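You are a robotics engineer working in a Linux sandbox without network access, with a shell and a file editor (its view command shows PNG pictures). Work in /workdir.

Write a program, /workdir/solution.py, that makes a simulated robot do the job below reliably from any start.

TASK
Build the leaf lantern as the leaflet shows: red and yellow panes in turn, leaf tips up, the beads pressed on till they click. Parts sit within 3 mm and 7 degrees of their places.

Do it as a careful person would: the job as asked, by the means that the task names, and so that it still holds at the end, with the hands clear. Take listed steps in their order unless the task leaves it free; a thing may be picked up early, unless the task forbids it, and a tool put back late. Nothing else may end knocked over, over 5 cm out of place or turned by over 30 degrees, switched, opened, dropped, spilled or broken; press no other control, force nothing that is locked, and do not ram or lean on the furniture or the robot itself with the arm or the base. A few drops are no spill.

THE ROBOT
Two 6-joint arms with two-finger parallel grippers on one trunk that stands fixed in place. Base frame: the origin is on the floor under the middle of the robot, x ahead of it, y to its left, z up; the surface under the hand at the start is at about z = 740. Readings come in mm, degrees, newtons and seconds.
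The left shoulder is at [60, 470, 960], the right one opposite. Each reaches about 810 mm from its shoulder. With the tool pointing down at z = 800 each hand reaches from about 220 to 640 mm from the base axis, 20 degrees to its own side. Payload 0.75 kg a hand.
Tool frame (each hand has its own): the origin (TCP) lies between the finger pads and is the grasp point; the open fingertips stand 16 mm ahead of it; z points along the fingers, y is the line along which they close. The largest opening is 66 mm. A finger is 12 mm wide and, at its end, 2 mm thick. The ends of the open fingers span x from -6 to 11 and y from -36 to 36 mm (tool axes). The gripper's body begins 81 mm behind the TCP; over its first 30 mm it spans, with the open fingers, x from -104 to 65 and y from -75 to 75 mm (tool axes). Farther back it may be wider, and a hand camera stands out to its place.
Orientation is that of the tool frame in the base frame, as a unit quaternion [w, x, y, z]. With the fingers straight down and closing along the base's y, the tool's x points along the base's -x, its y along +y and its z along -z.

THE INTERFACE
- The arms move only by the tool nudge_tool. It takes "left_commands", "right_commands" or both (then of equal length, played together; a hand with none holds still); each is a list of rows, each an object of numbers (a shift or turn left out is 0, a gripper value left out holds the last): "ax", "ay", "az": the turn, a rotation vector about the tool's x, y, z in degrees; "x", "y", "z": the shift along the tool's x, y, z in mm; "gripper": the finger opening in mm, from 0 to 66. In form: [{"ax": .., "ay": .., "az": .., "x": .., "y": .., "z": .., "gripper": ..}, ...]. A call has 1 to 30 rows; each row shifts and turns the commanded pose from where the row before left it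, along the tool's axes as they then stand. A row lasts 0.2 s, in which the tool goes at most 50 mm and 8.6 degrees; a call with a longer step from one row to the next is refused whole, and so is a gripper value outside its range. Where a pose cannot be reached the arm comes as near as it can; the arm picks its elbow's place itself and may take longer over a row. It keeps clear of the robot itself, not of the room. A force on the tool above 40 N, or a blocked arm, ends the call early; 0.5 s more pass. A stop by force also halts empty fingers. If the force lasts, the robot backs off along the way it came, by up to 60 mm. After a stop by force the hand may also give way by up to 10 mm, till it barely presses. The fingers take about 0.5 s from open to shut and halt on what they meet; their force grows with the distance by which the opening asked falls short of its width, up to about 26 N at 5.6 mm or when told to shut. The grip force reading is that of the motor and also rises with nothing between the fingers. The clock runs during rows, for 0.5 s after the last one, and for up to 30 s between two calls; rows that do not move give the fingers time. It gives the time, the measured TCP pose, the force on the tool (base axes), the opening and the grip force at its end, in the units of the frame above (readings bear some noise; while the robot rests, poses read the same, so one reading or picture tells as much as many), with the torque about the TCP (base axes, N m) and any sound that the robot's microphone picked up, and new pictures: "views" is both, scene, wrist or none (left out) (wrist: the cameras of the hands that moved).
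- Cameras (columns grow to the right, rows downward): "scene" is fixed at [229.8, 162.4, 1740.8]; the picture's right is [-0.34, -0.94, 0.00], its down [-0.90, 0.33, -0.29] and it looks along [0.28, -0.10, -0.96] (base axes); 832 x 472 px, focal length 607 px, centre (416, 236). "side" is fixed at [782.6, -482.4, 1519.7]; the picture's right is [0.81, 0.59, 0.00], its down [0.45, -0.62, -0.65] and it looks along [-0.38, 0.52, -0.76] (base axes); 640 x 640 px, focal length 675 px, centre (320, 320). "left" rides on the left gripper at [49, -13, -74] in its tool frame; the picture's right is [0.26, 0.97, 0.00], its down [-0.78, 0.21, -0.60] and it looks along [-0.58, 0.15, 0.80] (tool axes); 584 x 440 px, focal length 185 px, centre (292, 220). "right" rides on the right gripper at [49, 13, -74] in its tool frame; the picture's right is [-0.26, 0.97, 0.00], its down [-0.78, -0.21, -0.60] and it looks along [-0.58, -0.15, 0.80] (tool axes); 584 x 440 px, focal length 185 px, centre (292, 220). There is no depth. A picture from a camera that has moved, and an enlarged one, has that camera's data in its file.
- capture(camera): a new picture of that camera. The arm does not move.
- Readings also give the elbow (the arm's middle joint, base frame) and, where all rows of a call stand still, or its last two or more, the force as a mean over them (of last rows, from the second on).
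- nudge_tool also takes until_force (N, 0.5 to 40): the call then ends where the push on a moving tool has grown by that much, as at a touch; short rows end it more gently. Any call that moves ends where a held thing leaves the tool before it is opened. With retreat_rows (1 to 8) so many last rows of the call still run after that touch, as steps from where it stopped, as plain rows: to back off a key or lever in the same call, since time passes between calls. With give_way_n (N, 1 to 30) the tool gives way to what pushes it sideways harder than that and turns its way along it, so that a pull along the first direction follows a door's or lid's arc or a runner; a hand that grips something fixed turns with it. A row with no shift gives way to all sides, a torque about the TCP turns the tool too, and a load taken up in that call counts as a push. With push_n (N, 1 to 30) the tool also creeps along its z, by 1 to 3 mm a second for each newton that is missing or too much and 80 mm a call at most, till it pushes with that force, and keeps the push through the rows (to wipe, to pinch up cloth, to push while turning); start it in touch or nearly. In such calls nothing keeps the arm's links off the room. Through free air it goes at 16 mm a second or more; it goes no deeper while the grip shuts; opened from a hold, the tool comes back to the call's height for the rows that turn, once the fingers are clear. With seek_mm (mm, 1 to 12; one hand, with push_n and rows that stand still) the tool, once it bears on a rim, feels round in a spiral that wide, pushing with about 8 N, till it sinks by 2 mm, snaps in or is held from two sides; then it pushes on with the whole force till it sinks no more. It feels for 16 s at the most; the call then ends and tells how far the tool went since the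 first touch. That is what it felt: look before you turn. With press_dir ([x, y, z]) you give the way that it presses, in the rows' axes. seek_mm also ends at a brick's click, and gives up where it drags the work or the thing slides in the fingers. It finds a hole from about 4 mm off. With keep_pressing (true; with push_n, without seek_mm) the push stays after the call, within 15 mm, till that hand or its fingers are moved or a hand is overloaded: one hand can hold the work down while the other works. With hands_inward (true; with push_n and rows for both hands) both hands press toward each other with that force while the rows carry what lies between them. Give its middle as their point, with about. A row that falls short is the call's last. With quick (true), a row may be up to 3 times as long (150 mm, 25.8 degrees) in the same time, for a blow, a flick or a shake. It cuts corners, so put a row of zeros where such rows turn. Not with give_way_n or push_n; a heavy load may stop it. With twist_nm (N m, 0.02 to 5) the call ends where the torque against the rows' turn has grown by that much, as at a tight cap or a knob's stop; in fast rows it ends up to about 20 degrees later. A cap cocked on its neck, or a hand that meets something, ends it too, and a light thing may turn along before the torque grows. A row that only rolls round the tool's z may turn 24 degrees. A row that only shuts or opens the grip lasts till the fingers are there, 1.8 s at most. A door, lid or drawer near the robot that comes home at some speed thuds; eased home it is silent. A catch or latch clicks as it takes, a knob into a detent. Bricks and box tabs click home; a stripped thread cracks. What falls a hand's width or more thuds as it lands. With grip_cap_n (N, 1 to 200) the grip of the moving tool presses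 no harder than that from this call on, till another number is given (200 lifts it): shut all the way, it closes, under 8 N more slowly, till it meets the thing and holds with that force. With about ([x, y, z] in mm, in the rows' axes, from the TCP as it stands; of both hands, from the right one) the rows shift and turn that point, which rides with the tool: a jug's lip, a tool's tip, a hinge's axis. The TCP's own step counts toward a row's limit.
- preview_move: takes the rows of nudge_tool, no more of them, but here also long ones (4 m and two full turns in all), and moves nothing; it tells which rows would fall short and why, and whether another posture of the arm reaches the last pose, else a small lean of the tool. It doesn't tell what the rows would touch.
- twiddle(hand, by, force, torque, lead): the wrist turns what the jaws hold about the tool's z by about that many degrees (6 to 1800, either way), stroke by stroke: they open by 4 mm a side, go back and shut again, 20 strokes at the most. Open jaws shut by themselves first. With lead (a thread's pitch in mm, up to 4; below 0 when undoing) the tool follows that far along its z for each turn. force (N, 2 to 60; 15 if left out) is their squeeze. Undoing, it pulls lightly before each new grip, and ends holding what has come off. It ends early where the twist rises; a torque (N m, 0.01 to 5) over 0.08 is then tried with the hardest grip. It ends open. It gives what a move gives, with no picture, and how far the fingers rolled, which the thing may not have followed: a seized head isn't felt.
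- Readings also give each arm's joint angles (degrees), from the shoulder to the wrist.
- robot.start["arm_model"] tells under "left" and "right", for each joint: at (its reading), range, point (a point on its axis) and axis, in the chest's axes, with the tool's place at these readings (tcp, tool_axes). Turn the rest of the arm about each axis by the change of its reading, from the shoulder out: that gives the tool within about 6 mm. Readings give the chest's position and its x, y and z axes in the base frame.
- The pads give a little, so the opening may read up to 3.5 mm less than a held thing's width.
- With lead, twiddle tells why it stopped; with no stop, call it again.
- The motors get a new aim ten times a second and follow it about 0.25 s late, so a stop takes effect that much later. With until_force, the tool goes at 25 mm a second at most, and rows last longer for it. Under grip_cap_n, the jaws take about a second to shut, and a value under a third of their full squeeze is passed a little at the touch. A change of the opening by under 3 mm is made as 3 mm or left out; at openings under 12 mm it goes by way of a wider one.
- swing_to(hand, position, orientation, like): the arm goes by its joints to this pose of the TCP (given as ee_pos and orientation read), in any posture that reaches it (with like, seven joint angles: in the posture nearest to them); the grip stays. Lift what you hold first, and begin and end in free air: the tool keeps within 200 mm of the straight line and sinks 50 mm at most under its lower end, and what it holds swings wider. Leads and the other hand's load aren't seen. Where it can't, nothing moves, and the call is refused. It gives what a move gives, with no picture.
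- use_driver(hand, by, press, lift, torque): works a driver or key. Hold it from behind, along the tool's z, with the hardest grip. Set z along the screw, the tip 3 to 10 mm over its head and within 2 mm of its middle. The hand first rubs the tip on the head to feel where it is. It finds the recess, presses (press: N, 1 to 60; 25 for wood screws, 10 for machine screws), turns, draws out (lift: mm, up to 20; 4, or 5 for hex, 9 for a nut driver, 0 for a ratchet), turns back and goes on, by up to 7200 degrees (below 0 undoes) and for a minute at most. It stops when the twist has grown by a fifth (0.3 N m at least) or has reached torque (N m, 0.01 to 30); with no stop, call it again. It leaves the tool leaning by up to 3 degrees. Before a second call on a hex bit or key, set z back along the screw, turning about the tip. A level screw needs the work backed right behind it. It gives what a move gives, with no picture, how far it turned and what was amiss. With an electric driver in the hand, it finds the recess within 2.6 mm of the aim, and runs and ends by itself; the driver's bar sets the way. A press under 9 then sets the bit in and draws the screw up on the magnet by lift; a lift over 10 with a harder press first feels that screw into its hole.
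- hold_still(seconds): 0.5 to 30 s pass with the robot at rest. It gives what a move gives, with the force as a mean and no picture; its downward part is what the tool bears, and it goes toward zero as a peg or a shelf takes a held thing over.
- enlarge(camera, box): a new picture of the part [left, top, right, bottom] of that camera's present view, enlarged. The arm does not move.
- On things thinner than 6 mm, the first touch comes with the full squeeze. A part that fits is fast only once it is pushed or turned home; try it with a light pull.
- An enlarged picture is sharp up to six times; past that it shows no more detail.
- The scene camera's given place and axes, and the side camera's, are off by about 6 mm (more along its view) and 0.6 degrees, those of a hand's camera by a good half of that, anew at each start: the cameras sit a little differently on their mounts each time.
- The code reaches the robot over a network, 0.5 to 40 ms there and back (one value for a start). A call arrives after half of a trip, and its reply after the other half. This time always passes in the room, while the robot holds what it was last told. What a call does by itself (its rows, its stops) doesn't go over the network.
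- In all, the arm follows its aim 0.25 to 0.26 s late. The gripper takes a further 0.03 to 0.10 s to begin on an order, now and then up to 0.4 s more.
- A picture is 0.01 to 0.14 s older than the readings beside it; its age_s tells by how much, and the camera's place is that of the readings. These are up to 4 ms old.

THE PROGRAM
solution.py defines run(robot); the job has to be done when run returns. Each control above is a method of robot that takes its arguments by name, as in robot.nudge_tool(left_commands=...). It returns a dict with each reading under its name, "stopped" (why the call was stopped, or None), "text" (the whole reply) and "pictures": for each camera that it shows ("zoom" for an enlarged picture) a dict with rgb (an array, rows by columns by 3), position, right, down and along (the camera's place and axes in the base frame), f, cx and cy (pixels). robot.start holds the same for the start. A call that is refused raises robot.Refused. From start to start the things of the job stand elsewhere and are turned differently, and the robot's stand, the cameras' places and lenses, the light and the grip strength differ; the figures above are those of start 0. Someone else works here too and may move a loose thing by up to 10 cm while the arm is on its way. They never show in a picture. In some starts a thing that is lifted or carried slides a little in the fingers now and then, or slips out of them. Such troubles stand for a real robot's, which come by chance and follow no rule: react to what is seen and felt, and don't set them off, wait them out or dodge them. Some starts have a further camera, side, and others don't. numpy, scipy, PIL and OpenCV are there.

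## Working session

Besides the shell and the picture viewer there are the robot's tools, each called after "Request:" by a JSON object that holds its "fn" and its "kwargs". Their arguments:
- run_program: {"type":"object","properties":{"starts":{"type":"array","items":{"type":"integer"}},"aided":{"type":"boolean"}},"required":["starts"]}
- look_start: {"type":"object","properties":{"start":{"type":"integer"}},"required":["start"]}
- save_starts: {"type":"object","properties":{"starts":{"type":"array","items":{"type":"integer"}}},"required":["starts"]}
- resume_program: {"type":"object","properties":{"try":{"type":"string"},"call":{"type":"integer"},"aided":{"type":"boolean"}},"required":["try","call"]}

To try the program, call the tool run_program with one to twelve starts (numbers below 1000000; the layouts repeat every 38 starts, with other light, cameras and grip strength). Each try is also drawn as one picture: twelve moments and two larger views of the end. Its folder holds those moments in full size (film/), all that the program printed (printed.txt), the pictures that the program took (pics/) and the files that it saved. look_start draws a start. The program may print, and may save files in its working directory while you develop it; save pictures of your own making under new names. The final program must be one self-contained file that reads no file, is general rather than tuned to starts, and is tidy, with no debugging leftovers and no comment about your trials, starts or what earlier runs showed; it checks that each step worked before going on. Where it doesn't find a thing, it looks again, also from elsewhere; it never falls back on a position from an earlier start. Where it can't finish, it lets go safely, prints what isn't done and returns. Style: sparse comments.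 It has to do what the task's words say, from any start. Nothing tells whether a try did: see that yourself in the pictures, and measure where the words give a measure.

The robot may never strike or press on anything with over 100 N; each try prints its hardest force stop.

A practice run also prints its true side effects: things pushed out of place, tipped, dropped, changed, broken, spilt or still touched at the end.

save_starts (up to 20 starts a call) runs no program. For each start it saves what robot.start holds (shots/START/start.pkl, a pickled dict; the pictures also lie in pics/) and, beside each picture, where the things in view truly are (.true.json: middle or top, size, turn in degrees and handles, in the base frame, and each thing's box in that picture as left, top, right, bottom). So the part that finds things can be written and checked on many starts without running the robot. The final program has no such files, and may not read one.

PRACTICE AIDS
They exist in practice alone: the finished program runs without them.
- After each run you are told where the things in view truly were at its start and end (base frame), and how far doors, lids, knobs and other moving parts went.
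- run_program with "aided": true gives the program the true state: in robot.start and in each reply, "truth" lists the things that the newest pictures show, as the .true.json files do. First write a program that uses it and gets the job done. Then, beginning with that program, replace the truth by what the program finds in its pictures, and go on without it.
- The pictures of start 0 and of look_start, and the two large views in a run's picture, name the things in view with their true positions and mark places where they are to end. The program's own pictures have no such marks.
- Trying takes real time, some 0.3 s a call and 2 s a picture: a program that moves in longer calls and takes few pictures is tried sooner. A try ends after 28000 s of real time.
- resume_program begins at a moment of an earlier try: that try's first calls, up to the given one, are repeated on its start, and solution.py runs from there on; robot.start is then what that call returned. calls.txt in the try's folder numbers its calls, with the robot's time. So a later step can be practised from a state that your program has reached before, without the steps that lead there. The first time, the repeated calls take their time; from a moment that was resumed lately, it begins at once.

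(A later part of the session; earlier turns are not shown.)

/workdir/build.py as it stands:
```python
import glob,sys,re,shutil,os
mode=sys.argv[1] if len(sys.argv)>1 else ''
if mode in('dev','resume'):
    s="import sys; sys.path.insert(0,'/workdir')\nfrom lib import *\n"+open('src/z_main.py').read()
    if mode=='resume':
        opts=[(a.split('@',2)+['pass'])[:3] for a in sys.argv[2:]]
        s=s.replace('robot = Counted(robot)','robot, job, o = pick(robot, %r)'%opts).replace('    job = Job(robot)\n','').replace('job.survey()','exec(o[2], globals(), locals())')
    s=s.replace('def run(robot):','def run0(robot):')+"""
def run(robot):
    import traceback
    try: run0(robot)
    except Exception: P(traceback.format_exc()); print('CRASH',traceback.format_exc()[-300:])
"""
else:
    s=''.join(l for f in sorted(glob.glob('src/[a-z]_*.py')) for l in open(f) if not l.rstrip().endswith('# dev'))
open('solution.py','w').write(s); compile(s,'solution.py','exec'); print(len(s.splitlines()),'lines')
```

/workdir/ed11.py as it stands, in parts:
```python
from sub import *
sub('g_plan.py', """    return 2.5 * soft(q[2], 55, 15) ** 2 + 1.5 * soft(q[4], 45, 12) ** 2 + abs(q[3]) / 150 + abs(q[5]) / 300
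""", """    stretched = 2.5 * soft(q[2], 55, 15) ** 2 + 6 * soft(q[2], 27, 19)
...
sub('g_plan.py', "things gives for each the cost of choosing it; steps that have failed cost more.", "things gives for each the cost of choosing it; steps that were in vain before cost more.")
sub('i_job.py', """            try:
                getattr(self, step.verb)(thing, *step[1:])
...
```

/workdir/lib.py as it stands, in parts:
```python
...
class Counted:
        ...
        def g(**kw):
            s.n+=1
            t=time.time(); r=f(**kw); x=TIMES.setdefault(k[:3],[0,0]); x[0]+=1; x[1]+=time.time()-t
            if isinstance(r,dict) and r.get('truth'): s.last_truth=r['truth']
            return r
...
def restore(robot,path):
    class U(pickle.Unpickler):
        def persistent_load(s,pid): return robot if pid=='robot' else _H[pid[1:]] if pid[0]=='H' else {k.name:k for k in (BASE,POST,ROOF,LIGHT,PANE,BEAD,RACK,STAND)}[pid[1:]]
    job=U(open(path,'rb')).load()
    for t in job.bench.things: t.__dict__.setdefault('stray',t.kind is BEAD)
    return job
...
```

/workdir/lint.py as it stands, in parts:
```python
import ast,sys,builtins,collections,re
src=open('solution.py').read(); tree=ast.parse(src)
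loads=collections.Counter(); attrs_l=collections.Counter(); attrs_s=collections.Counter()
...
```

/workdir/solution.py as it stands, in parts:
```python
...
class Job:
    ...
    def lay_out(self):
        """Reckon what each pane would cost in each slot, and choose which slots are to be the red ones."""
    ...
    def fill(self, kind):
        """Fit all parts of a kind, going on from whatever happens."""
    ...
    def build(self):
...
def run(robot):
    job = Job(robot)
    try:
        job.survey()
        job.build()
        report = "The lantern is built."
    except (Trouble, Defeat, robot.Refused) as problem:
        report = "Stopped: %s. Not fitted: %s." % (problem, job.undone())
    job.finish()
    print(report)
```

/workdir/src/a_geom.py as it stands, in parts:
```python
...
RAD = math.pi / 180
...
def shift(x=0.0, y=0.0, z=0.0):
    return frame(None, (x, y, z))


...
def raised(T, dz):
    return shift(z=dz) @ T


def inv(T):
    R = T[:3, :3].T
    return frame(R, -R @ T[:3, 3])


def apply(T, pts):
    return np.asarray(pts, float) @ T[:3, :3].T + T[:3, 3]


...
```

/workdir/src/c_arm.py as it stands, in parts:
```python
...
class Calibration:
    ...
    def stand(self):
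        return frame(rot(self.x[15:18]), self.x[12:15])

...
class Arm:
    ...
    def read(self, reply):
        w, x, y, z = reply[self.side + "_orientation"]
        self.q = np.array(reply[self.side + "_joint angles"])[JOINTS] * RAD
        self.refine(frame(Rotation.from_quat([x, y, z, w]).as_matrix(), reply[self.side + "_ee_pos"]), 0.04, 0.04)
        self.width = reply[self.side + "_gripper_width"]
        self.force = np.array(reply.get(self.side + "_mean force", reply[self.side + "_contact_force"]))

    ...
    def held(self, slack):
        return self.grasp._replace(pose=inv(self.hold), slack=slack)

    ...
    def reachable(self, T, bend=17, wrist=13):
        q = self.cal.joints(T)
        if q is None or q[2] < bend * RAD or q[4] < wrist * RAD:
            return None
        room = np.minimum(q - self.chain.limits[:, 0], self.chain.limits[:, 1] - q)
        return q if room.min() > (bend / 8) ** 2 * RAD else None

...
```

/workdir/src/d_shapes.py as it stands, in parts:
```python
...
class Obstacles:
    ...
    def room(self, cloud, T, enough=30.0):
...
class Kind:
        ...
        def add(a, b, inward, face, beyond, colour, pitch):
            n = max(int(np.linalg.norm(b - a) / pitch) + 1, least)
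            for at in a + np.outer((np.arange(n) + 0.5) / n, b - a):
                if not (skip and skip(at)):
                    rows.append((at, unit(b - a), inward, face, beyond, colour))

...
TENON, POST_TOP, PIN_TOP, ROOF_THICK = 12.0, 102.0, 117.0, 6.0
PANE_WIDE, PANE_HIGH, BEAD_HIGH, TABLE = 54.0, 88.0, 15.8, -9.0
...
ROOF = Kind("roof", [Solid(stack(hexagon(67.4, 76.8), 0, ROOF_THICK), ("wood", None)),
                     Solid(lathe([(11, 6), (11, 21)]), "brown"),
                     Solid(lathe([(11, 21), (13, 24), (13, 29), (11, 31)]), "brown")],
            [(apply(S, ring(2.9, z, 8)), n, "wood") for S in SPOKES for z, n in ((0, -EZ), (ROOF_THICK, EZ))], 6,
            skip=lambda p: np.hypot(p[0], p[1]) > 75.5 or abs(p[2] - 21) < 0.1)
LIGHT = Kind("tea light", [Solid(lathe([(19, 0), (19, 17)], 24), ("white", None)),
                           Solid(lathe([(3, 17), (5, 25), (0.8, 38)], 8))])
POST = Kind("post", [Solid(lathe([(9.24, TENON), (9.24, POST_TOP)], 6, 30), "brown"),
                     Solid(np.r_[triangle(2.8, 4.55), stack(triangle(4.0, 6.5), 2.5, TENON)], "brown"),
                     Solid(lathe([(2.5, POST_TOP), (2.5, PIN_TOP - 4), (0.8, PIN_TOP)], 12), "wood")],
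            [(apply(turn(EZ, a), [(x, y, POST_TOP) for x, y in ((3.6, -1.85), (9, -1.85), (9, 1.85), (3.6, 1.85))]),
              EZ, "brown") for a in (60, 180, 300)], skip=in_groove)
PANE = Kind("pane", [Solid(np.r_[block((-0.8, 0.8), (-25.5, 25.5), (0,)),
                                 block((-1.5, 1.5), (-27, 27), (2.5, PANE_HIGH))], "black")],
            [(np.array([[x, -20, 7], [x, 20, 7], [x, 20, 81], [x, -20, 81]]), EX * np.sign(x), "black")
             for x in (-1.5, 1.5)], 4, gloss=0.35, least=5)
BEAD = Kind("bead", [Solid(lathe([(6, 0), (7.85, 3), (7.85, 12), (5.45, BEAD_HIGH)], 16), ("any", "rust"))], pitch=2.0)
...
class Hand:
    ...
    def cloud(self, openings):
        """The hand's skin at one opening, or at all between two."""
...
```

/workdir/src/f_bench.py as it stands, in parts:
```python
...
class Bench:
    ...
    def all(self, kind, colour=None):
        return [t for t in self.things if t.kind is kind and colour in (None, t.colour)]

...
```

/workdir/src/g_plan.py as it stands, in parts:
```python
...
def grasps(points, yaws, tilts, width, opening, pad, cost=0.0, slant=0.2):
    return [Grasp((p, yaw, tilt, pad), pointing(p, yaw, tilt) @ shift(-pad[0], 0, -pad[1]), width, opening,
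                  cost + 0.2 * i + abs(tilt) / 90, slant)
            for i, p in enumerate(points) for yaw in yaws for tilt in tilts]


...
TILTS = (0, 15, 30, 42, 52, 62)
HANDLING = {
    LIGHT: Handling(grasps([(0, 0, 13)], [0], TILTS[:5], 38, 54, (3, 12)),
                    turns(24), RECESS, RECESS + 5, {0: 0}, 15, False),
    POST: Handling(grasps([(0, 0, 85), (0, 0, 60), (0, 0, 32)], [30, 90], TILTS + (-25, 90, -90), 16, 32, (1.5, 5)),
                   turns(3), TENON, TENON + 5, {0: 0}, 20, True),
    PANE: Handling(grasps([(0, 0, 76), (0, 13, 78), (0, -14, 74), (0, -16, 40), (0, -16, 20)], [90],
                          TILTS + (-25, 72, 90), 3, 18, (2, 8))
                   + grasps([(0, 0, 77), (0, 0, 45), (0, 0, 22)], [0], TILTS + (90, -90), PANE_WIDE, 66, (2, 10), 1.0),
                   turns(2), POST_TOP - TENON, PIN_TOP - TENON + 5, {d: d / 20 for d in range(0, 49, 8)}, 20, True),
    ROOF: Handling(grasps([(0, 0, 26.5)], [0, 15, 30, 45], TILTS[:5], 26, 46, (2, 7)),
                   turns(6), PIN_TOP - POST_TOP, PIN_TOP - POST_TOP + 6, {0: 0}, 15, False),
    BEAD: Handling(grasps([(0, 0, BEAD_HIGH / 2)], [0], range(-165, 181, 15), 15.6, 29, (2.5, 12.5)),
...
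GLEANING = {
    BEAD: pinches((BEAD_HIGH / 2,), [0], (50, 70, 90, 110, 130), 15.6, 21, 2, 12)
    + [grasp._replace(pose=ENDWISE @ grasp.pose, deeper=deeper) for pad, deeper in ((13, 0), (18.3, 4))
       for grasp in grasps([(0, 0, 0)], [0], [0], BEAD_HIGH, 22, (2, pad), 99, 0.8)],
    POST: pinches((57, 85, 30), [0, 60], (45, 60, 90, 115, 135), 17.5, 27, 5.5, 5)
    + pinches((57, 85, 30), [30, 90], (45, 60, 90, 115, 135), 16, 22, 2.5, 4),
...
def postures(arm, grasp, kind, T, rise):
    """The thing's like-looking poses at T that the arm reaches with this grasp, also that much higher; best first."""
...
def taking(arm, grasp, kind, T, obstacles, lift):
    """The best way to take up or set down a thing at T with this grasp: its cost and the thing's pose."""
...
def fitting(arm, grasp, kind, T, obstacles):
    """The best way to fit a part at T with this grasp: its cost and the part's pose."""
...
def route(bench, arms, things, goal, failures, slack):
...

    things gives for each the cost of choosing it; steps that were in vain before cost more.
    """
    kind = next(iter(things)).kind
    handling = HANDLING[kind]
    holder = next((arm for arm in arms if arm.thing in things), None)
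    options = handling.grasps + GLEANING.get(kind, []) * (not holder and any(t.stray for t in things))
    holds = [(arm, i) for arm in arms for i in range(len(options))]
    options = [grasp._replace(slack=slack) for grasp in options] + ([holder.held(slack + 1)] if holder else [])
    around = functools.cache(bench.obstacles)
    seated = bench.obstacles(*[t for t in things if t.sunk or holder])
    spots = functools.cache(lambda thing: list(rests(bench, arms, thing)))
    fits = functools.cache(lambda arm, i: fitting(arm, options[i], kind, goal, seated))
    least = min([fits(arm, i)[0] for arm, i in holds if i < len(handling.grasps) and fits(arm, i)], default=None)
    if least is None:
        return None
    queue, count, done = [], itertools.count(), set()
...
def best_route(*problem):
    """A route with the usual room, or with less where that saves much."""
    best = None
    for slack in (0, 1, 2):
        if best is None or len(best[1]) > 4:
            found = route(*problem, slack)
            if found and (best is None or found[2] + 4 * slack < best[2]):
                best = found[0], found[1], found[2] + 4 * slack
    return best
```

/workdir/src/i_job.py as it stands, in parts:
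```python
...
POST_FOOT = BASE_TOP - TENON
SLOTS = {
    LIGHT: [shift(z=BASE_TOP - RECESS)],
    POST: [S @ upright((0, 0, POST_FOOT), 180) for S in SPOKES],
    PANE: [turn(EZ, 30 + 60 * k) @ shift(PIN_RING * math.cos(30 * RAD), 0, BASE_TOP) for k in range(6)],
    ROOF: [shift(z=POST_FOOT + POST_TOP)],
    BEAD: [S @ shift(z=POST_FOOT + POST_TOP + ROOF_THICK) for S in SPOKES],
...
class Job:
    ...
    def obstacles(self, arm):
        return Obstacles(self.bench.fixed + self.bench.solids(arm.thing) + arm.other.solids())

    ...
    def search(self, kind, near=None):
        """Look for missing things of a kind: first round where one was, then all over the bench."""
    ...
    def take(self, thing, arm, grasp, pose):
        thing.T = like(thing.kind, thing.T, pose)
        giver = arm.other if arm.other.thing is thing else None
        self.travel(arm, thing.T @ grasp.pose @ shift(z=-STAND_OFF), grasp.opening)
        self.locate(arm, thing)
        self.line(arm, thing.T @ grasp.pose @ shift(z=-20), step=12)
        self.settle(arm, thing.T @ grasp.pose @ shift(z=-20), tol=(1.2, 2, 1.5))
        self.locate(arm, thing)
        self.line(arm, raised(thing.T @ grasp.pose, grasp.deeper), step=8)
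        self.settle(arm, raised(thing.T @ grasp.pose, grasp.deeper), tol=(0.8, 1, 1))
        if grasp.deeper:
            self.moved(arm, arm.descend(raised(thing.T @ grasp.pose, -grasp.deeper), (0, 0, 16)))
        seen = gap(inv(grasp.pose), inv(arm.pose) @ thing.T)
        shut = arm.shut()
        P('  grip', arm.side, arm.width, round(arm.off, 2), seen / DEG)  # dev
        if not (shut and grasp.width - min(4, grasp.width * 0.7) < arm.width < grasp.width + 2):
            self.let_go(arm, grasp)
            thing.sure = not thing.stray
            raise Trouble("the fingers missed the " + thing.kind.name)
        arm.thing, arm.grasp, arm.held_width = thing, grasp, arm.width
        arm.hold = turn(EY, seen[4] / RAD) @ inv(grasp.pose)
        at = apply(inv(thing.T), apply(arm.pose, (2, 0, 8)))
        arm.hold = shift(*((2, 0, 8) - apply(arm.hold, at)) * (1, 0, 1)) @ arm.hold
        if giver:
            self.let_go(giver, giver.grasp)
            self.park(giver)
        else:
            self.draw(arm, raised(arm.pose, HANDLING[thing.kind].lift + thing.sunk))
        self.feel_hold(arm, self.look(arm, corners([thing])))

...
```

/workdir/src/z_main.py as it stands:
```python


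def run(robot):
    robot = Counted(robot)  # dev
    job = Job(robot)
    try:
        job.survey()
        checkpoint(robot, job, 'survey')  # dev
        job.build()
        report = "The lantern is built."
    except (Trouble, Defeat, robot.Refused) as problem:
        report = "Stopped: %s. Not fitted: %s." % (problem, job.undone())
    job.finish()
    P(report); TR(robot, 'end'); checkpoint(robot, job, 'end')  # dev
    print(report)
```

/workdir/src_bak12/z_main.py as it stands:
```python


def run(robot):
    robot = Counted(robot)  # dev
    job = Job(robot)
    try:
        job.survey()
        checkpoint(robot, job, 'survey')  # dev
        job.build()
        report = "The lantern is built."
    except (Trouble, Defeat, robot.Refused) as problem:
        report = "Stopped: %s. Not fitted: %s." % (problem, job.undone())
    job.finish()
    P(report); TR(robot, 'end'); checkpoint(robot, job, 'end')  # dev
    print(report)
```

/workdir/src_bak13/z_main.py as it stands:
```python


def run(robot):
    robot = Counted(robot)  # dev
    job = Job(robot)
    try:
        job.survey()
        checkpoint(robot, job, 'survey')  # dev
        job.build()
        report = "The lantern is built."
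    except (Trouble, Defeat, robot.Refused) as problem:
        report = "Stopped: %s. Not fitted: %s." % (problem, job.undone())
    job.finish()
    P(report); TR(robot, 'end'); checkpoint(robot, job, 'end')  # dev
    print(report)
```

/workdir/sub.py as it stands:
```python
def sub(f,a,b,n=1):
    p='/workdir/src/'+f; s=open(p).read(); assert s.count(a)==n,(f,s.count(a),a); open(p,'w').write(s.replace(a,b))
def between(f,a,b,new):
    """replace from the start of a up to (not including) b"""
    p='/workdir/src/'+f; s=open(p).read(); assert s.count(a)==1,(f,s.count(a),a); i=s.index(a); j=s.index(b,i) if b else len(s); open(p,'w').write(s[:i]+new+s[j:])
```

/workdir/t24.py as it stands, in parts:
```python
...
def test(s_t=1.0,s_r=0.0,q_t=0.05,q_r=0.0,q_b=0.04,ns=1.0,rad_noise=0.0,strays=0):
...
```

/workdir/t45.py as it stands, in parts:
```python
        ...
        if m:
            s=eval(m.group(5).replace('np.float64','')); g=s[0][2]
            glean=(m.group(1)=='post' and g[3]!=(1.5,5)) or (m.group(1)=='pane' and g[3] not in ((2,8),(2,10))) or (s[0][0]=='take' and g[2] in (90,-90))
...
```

```bash
cd /workdir && cp -r src src_bak14 && python3 - <<'E'
from sub import *
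sub('g_plan.py','''                          TILTS + (-25, 72, 90), 3, 18, (2, 8))
                   + grasps([(0, 0, 77), (0, 0, 45), (0, 0, 22)], [0], TILTS + (90, -90), PANE_WIDE, 66, (2, 10), 1.0),
''','''                          TILTS + (-25, 72, 90), 3, 18, (2, 8))
                   + grasps([(0, -20, 81)], [90], (52, 58, 65), 3, 18, (2, 10), 1.5)
                   + grasps([(0, 0, 77), (0, 0, 45), (0, 0, 22)], [0], TILTS + (90, -90), PANE_WIDE, 66, (2, 10), 1.0)
                   + grasps([(0, 0, 82)], [0], (47, 57, 66), PANE_WIDE, 66, (2, 11), 2.0),
''')
E
cat > t58.py <<'E'
"""how much farther back could the robot stand before a part can't be taken or a slot not be filled"""
import lib
from lib import *
import glob,re,sys
lib.P=lambda *a:None
def margin(job,test):
    x=[a.cal.x[12] for a in job.arms]; last=-99
    for back in range(-10,41,5):
        for a,x0 in zip(job.arms,x): a.cal.x[12]=x0-back
        if not test(): break
        last=back
    for a,x0 in zip(job.arms,x): a.cal.x[12]=x0
    return last
seen=set(); ds=[]
for d in sorted(glob.glob('runs/*'),reverse=True):
    s=int(d.split('start')[1])
    if s%38 in seen or not os.path.exists(d+'/log.txt'): continue
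    m=re.search(r'checkpoint (\d+) survey',open(d+'/log.txt').read())
    if m: seen.add(s%38); ds.append((s%38,d,int(m.group(1))))
want=[int(a) for a in sys.argv[1:]]
for s,d,n in sorted(ds):
    if s not in want: continue
    job=restore(None,d+'/ck_%04d.pkl'%n); b=job.bench; out=[]
    sh=[apply(a.cal.stand(), a.chain.shoulder) for a in job.arms]; mid=(sh[0]+sh[1])/2-(60,0,0)
    for kind in (LIGHT,POST,PANE,ROOF,BEAD):
        gs=[g._replace(slack=2) for g in HANDLING[kind].grasps]
        tk=[];ft=[]
        alls=list(b.things)
        for t in b.all(kind):
            b.things=[u for u in alls if u is t or u.kind is not kind]
            obs=b.obstacles(t)
            tk.append(margin(job,lambda: any(taking(a,g,kind,t.T,obs,HANDLING[kind].lift) for g in gs for a in job.arms)))
        b.things=alls
        for k,t in enumerate(b.all(kind)[:len(SLOTS[kind])]): t.T,t.slot,t.fast=job.base.T@SLOTS[kind][k],k,True
        for t in b.all(kind):
            obs=b.obstacles(t)
            ft.append(margin(job,lambda: any(fitting(a,g,kind,t.T,obs) for g in gs for a in job.arms)))
        out.append('%s take %s fit %s'%(kind.name[:4],sorted(tk)[:2],sorted(ft)[:1]))
    print(s,(job.base.T[:2,3]-mid[:2]).round(),' | '.join(out),flush=True)
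E
time (python3 t58.py 37 28 0 15 8 > a.txt & python3 t58.py 2 14 16 11 29 > b.txt; wait); cat a.txt b.txt
```

```text
0 [530.  91.] tea  take [40] fit [40] | post take [40, 40] fit [25] | pane take [10, 40] fit [40] | roof take [40] fit [40] | bead take [40, 40] fit [40]
8 [535. -11.] tea  take [40] fit [40] | post take [40, 40] fit [-10] | pane take [40, 40] fit [35] | roof take [40] fit [40] | bead take [40, 40] fit [40]
15 [481. 194.] tea  take [40] fit [40] | post take [40, 40] fit [40] | pane take [40, 40] fit [40] | roof take [40] fit [40] | bead take [40, 40] fit [40]
28 [531. 192.] tea  take [40] fit [40] | post take [40, 40] fit [40] | pane take [15, 25] fit [40] | roof take [40] fit [40] | bead take [40, 40] fit [40]
37 [490. 142.] tea  take [40] fit [40] | post take [40, 40] fit [40] | pane take [0, 40] fit [40] | roof take [40] fit [40] | bead take [40, 40] fit [40]
2 [487. 141.] tea  take [40] fit [40] | post take [40, 40] fit [40] | pane take [5, 40] fit [40] | roof take [40] fit [40] | bead take [40, 40] fit [40]
11 [488.  93.] tea  take [40] fit [40] | post take [40, 40] fit [40] | pane take [40, 40] fit [40] | roof take [40] fit [40] | bead take [40, 40] fit [40]
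14 [535.  40.] tea  take [40] fit [40] | post take [40, 40] fit [-99] | pane take [40, 40] fit [40] | roof take [40] fit [40] | bead take [40, 40] fit [40]
16 [531.  41.] tea  take [20] fit [40] | post take [40, 40] fit [-10] | pane take [40, 40] fit [40] | roof take [40] fit [40] | bead take [40, 40] fit [40]
29 [489.  90.] tea  take [40] fit [40] | post take [40, 40] fit [40] | pane take [40, 40] fit [40] | roof take [40] fit [40] | bead take [40, 40] fit [40]
real	1m56.854s
user	3m37.443s
sys	0m0.193s
```

```bash
cd /workdir && cat > t59.py <<'E'
import lib
from lib import *
import glob,re,sys
lib.P=lambda *a:None
job=restore(None,'runs/044_start37/ck_0037.pkl')
for kind in (LIGHT,POST):
    for k,t in enumerate(job.bench.all(kind)): t.T,t.slot,t.fast=job.base.T@SLOTS[kind][k],k,True
pane=max(job.bench.all(PANE),key=lambda p:p.T[0,3]+p.T[1,3])
job.bench.things=[t for t in job.bench.things if t is pane or t.kind is not PANE]
obs=job.bench.obstacles(pane)
print(POST_FOOT+POST_TOP,POST_FOOT+PIN_TOP,pane.T[:3,3],[t.T[:2,3].round() for t in job.bench.all(POST)],[ (a.cal.x[:6]/RAD).round(1) for a in job.arms])
def rep(gs):
  for g in gs:
    for arm in job.arms:
        for pose in pane.T@HANDLING[PANE].turns:
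            tool=pose@g.pose; x0=arm.cal.x[12]; last=None
            for back in range(-10,45,2):
                arm.cal.x[12]=x0-back
                if not any(np.allclose(p,pose) for c,p in postures(arm,g._replace(slack=2),PANE,pane.T,20)): break
                last=back
            arm.cal.x[12]=x0
            if last is None: continue
            rm=min([obs.room(arm.hand.cloud(g.opening),tool@shift(z=-dd),6.) for dd in (0,15,30,45)]+[obs.room(arm.hand.cloud(g.width),raised(tool,dd),6.) for dd in (0,12,20)])
            q=arm.reachable(tool,0,0)
            if rm>-6 and not (arm.side=='left' and g.width>9): print(arm.side[0],g.name,'y',round(tool[1,3],1),'margin',last,'room',round(rm,1),None if q is None else (q/RAD).round().astype(int).tolist())
rep(grasps([(0,-20,81),(0,-22,83)],[90],(52,58,65),3,18,(2,11)))
rep(grasps([(0,0,83),(0,4,83),(0,-4,83)],[0],(44,47,50,53,57,62),54,66,(2,11)))
E
python3 t59.py
```

```text
119.0 134.0 [555.13   5.22   0.03] [array([524., 181.]), array([470., 212.]), array([417., 181.]), array([417., 119.]), array([470.,  88.]), array([524., 119.])] [array([ 0.8,  0.6, -0.5, -3.3, -0.8, -0.4]), array([-0. ,  0.6, -0.1,  0.8, -2.7,  2.7])]
l ((0, -20, 81), 90, 52, (2, 11)) y 32.7 margin 2 room -4.3 [28, 67, 34, 56, 62, -79]
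r ((0, -20, 81), 90, 52, (2, 11)) y -22.2 margin 0 room 6.0 [29, 68, 33, 52, 65, -82]
r ((0, -20, 81), 90, 58, (2, 11)) y -23.0 margin 2 room 6.0 [28, 67, 39, 61, 63, -90]
r ((0, -20, 81), 90, 65, (2, 11)) y -23.8 margin 2 room 6.0 [27, 67, 43, 71, 62, -99]
l ((0, -22, 83), 90, 52, (2, 11)) y 34.7 margin 2 room -4.8 [28, 66, 35, 56, 62, -80]
r ((0, -22, 83), 90, 52, (2, 11)) y -24.2 margin 2 room 6.0 [28, 67, 34, 52, 65, -82]
r ((0, -22, 83), 90, 58, (2, 11)) y -25.0 margin 4 room 6.0 [27, 66, 39, 61, 63, -91]
r ((0, -22, 83), 90, 65, (2, 11)) y -25.8 margin 4 room 6.0 [26, 66, 43, 71, 62, -100]
r ((0, 0, 83), 0, 44, (2, 11)) y 5.3 margin -6 room 6.0 None
r ((0, 0, 83), 0, 47, (2, 11)) y 5.3 margin 2 room 3.8 [52, 67, 30, -41, 61, 63]
r ((0, 0, 83), 0, 50, (2, 11)) y 5.3 margin 8 room 1.6 [52, 65, 35, -47, 58, 68]
r ((0, 0, 83), 0, 53, (2, 11)) y 5.3 margin 12 room 0.6 [53, 64, 39, -52, 56, 73]
r ((0, 0, 83), 0, 57, (2, 11)) y 5.3 margin 18 room -4.6 [54, 63, 43, -59, 54, 80]
r ((0, 0, 83), 0, 62, (2, 11)) y 5.3 margin 22 room -5.1 [54, 63, 47, -68, 52, 89]
r ((0, 4, 83), 0, 44, (2, 11)) y 9.3 margin -10 room 5.2 None
r ((0, 4, 83), 0, 47, (2, 11)) y 9.3 margin -4 room 1.2 [52, 69, 26, -41, 63, 62]
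r ((0, 4, 83), 0, 50, (2, 11)) y 9.3 margin 2 room -2.0 [53, 67, 32, -46, 59, 67]
r ((0, 4, 83), 0, 53, (2, 11)) y 9.3 margin 8 room -2.8 [53, 66, 36, -51, 57, 72]
r ((0, 4, 83), 0, 57, (2, 11)) y 9.3 margin 12 room -4.6 [54, 65, 41, -58, 54, 79]
r ((0, -4, 83), 0, 44, (2, 11)) y 1.3 margin 0 room 6.0 [51, 68, 27, -37, 64, 59]
r ((0, -4, 83), 0, 47, (2, 11)) y 1.3 margin 6 room 6.0 [52, 66, 33, -42, 60, 64]
r ((0, -4, 83), 0, 50, (2, 11)) y 1.3 margin 12 room 4.3 [52, 64, 38, -47, 57, 69]
r ((0, -4, 83), 0, 53, (2, 11)) y 1.3 margin 18 room 1.4 [53, 63, 42, -52, 55, 74]
r ((0, -4, 83), 0, 57, (2, 11)) y 1.3 margin 22 room -1.1 [53, 62, 45, -60, 53, 81]
r ((0, -4, 83), 0, 62, (2, 11)) y 1.3 margin 28 room -1.1 [54, 62, 49, -69, 52, 90]
```

```bash
cd /workdir && python3 - <<'E'
from sub import *
sub('g_plan.py','''                   + grasps([(0, -20, 81)], [90], (52, 58, 65), 3, 18, (2, 10), 1.5)
''','''                   + grasps([(0, -21, 82)], [90], [58], 3, 18, (2, 11), 2.0)
''')
sub('g_plan.py','''                   + grasps([(0, 0, 82)], [0], (47, 57, 66), PANE_WIDE, 66, (2, 11), 2.0),
''','''                   + grasps([(0, 0, 83)], [0], (47, 50, 53, 57), PANE_WIDE, 66, (2, 11), 2.0)
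                   + grasps([(0, 3.5, 83), (0, -3.5, 83)], [0], (50, 54), PANE_WIDE, 66, (2, 11), 4.0),
''')
sub('g_plan.py','''[holder.held(slack + 1)]''','''[holder.held(min(slack + 1, 3))]''')
sub('g_plan.py','''    for slack in (0, 1, 2):
        if best is None or len(best[1]) > 4:
''','''    for slack in range(4):
        if best is None or len(best[1]) > 4 and slack < 3:
''')
sub('i_job.py','''        arm.hold = shift(*((2, 0, 8) - apply(arm.hold, at)) * (1, 0, 1)) @ arm.hold
''','''        arm.hold = shift(*((2, 0, 8) - apply(arm.hold, at)) * (1, 0, 1)) @ arm.hold
        arm.hold[1, 3] -= apply(arm.hold, thing.kind.middle)[1]
''')
from lib import *
for k in HANDLING:
    print(k.name,k.middle,[ (g.name,round(apply(inv(g.pose),k.middle)[1],2)) for g in HANDLING[k].grasps+GLEANING.get(k,[]) if abs(apply(inv(g.pose),k.middle)[1])>0.01])
E
grep -n "def held" -A8 src/c_arm.py; (python3 t55.py 044_start37 > a.txt &  python3 t55.py 044_start3001 > b.txt; wait); cat a.txt b.txt | sed 's/np.float64//g'
```

```text
tea light [ 0.  0. 19.] []
post [ 0.   0.  58.5] []
pane [ 0.  0. 44.] [(((0, 3.5, 83), 0, 50, (2, 11)), np.float64(-3.5)), (((0, 3.5, 83), 0, 54, (2, 11)), np.float64(-3.5)), (((0, -3.5, 83), 0, 50, (2, 11)), np.float64(3.5)), (((0, -3.5, 83), 0, 54, (2, 11)), np.float64(3.5))]
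roof [ 0.   0.  15.5] []
bead [0.  0.  7.9] []
267:    def held(self, slack):
268-        return self.grasp._replace(pose=inv(self.hold), slack=slack)
269-
270-    def forearm(self, q):
271-        wrist, elbow = apply(self.cal.stand(), self.chain.links(q)[2][[4, 2]])
272-        along = unit(elbow - wrist)
273-        across = unit(np.cross(along, EZ))
274-        return frame(np.c_[across, np.cross(along, across), along], wrist)
275-
runs/044_start37 base [470.23 150.34  -0.  ] 30 mat [ 282. -208.] [606. 509.] stand [array([ 43.07, 477.95, 212.15]), array([  37.79, -462.27,  213.39])]
 beads [array([ 370., -123.]), array([ 294., -158.]), array([286., -95.]), array([ 386., -185.]), array([ 586., -114.]), array([479., -56.])]
['yellow', 'red', 'yellow', 'red', 'yellow', 'red'] 69
slots [array([497., 197.]), array([443., 197.]), array([417., 150.]), array([443., 104.]), array([497., 104.]), array([524., 150.])]
red [451.   5.] [(1.8), (2.1), (2.1), (1.8), (4.1), (2.5)]
red [450. -80.] [(10.9), (5.1), (5.2), (5.9), (5.1), (5.1)]
red [ 450. -165.] [(10.9), (11.0), (6.7), (6.1), (6.2), (10.9)]
yellow [555.   5.] [(13.3), (14.1), (12.4), (9.6), (12.7), (13.5)]
yellow [555. -80.] [(10.8), (10.8), (6.5), (5.7), (6.1), (10.8)]
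yellow [ 555. -165.] [(10.8), (10.8), (6.5), (5.9), (6.1), (10.8)]
4 yellow [ 555. -165.] 25.9 [('take', 'r', ((0, 0, 76), 90, 52, (2, 8)), 0), ('fit', 'r', ((0, 0, 76), 90, 52, (2, 8)), 0)] 74
5 red [451.   5.] 13.8 [('take', 'l', ((0, 0, 76), 90, 15, (2, 8)), 0), ('fit', 'l', ((0, 0, 76), 90, 15, (2, 8)), 0)] 78
3 red [ 450. -165.] 11.2 [('take', 'r', ((0, 0, 77), 0, 42, (2, 10)), 0), ('fit', 'r', ((0, 0, 77), 0, 42, (2, 10)), 0)] 81
1 red [450. -80.] 5.1 [('take', 'l', ((0, 0, 76), 90, 42, (2, 8)), 0), ('fit', 'l', ((0, 0, 76), 90, 42, (2, 8)), 0)] 83
2 yellow [555. -80.] 19.8 [('take', 'r', ((0, 0, 76), 90, 62, (2, 8)), 0), ('fit', 'r', ((0, 0, 76), 90, 62, (2, 8)), 0)] 86
0 yellow [555.   5.] 13.3 [('take', 'l', ((0, 0, 83), 0, 50, (2, 11)), 1), ('fit', 'l', ((0, 0, 83), 0, 50, (2, 11)), 1)] 95
runs/044_start3001 base [470.16 150.27  -0.  ] 30 mat [ 282. -208.] [609. 509.] stand [array([ 42.58, 477.98, 211.02]), array([  38.14, -460.35,  211.54])]
 beads [array([ 294., -158.]), array([286., -95.]), array([ 370., -123.]), array([ 386., -185.]), array([ 586., -114.]), array([479., -56.])]
['yellow', 'red', 'yellow', 'red', 'yellow', 'red'] 68
slots [array([497., 197.]), array([443., 197.]), array([416., 150.]), array([443., 104.]), array([497., 104.]), array([524., 150.])]
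red [450.   5.] [(2.8), (3.1), (3.1), (2.8), (4.1), (3.6)]
red [450. -80.] [(10.9), (5.1), (5.2), (5.9), (5.1), (5.1)]
red [ 450. -165.] [(10.9), (10.9), (6.6), (6.1), (6.1), (10.9)]
yellow [555.   5.] [(13.5), (14.2), (12.3), (11.2), (12.6), (13.6)]
yellow [555. -80.] [(10.7), (10.7), (6.4), (5.8), (5.9), (10.7)]
yellow [ 555. -165.] [(10.8), (10.8), (6.5), (5.9), (6.0), (10.8)]
4 yellow [ 555. -165.] 25.9 [('take', 'r', ((0, 0, 76), 90, 52, (2, 8)), 0), ('fit', 'r', ((0, 0, 76), 90, 52, (2, 8)), 0)] 72
5 red [450.   5.] 14.9 [('take', 'l', ((0, 0, 76), 90, 15, (2, 8)), 0), ('fit', 'l', ((0, 0, 76), 90, 15, (2, 8)), 0)] 76
3 red [ 450. -165.] 11.3 [('take', 'r', ((0, 0, 77), 0, 42, (2, 10)), 0), ('fit', 'r', ((0, 0, 77), 0, 42, (2, 10)), 0)] 79
1 red [450. -80.] 5.1 [('take', 'l', ((0, 0, 76), 90, 42, (2, 8)), 0), ('fit', 'l', ((0, 0, 76), 90, 42, (2, 8)), 0)] 81
2 yellow [555. -80.] 19.9 [('take', 'r', ((0, 0, 76), 90, 62, (2, 8)), 0), ('fit', 'r', ((0, 0, 76), 90, 62, (2, 8)), 0)] 84
0 yellow [555.   5.] 13.5 [('take', 'l', ((0, 0, 83), 0, 50, (2, 11)), 1), ('fit', 'l', ((0, 0, 83), 0, 50, (2, 11)), 1)] 93
```

```bash
cd /workdir && python3 build.py && python3 lint.py && cp solution.py clean_v4.py && python3 build.py dev && python3 - <<'E'
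s=open('solution.py').read()
s=s.replace("        job.build()\n","""        if int(job.arms[0].cal.x[18]*1000)%2:
            P('FORCED'); gs=HANDLING[PANE].grasps; gs[:]=[g for g in gs if g.name[0] not in ((0,0,83),(0,-21,82))]
        job.fill(LIGHT); job.fill(POST); job.lay_out(); job.fill(PANE)
""").replace("The lantern is built.","Panes are in.")
open('solution.py','w').write(s)
E
cat solution.py
```

```text
2500 lines
unused top: []
unused attrs: []
unused in offer ['grasp']
undefined: []
long lines []
dev words []
22 lines
import sys; sys.path.insert(0,'/workdir')
from lib import *


def run0(robot):
    robot = Counted(robot)  # dev
    job = Job(robot)
    try:
        job.survey()
        checkpoint(robot, job, 'survey')  # dev
        if int(job.arms[0].cal.x[18]*1000)%2:
            P('FORCED'); gs=HANDLING[PANE].grasps; gs[:]=[g for g in gs if g.name[0] not in ((0,0,83),(0,-21,82))]
        job.fill(LIGHT); job.fill(POST); job.lay_out(); job.fill(PANE)
        report = "Panes are in."
    except (Trouble, Defeat, robot.Refused) as problem:
        report = "Stopped: %s. Not fitted: %s." % (problem, job.undone())
    job.finish()
    P(report); TR(robot, 'end'); checkpoint(robot, job, 'end')  # dev
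    print(report)

def run(robot):
    import traceback
    try: run0(robot)
    except Exception: P(traceback.format_exc()); print('CRASH',traceback.format_exc()[-300:])
```

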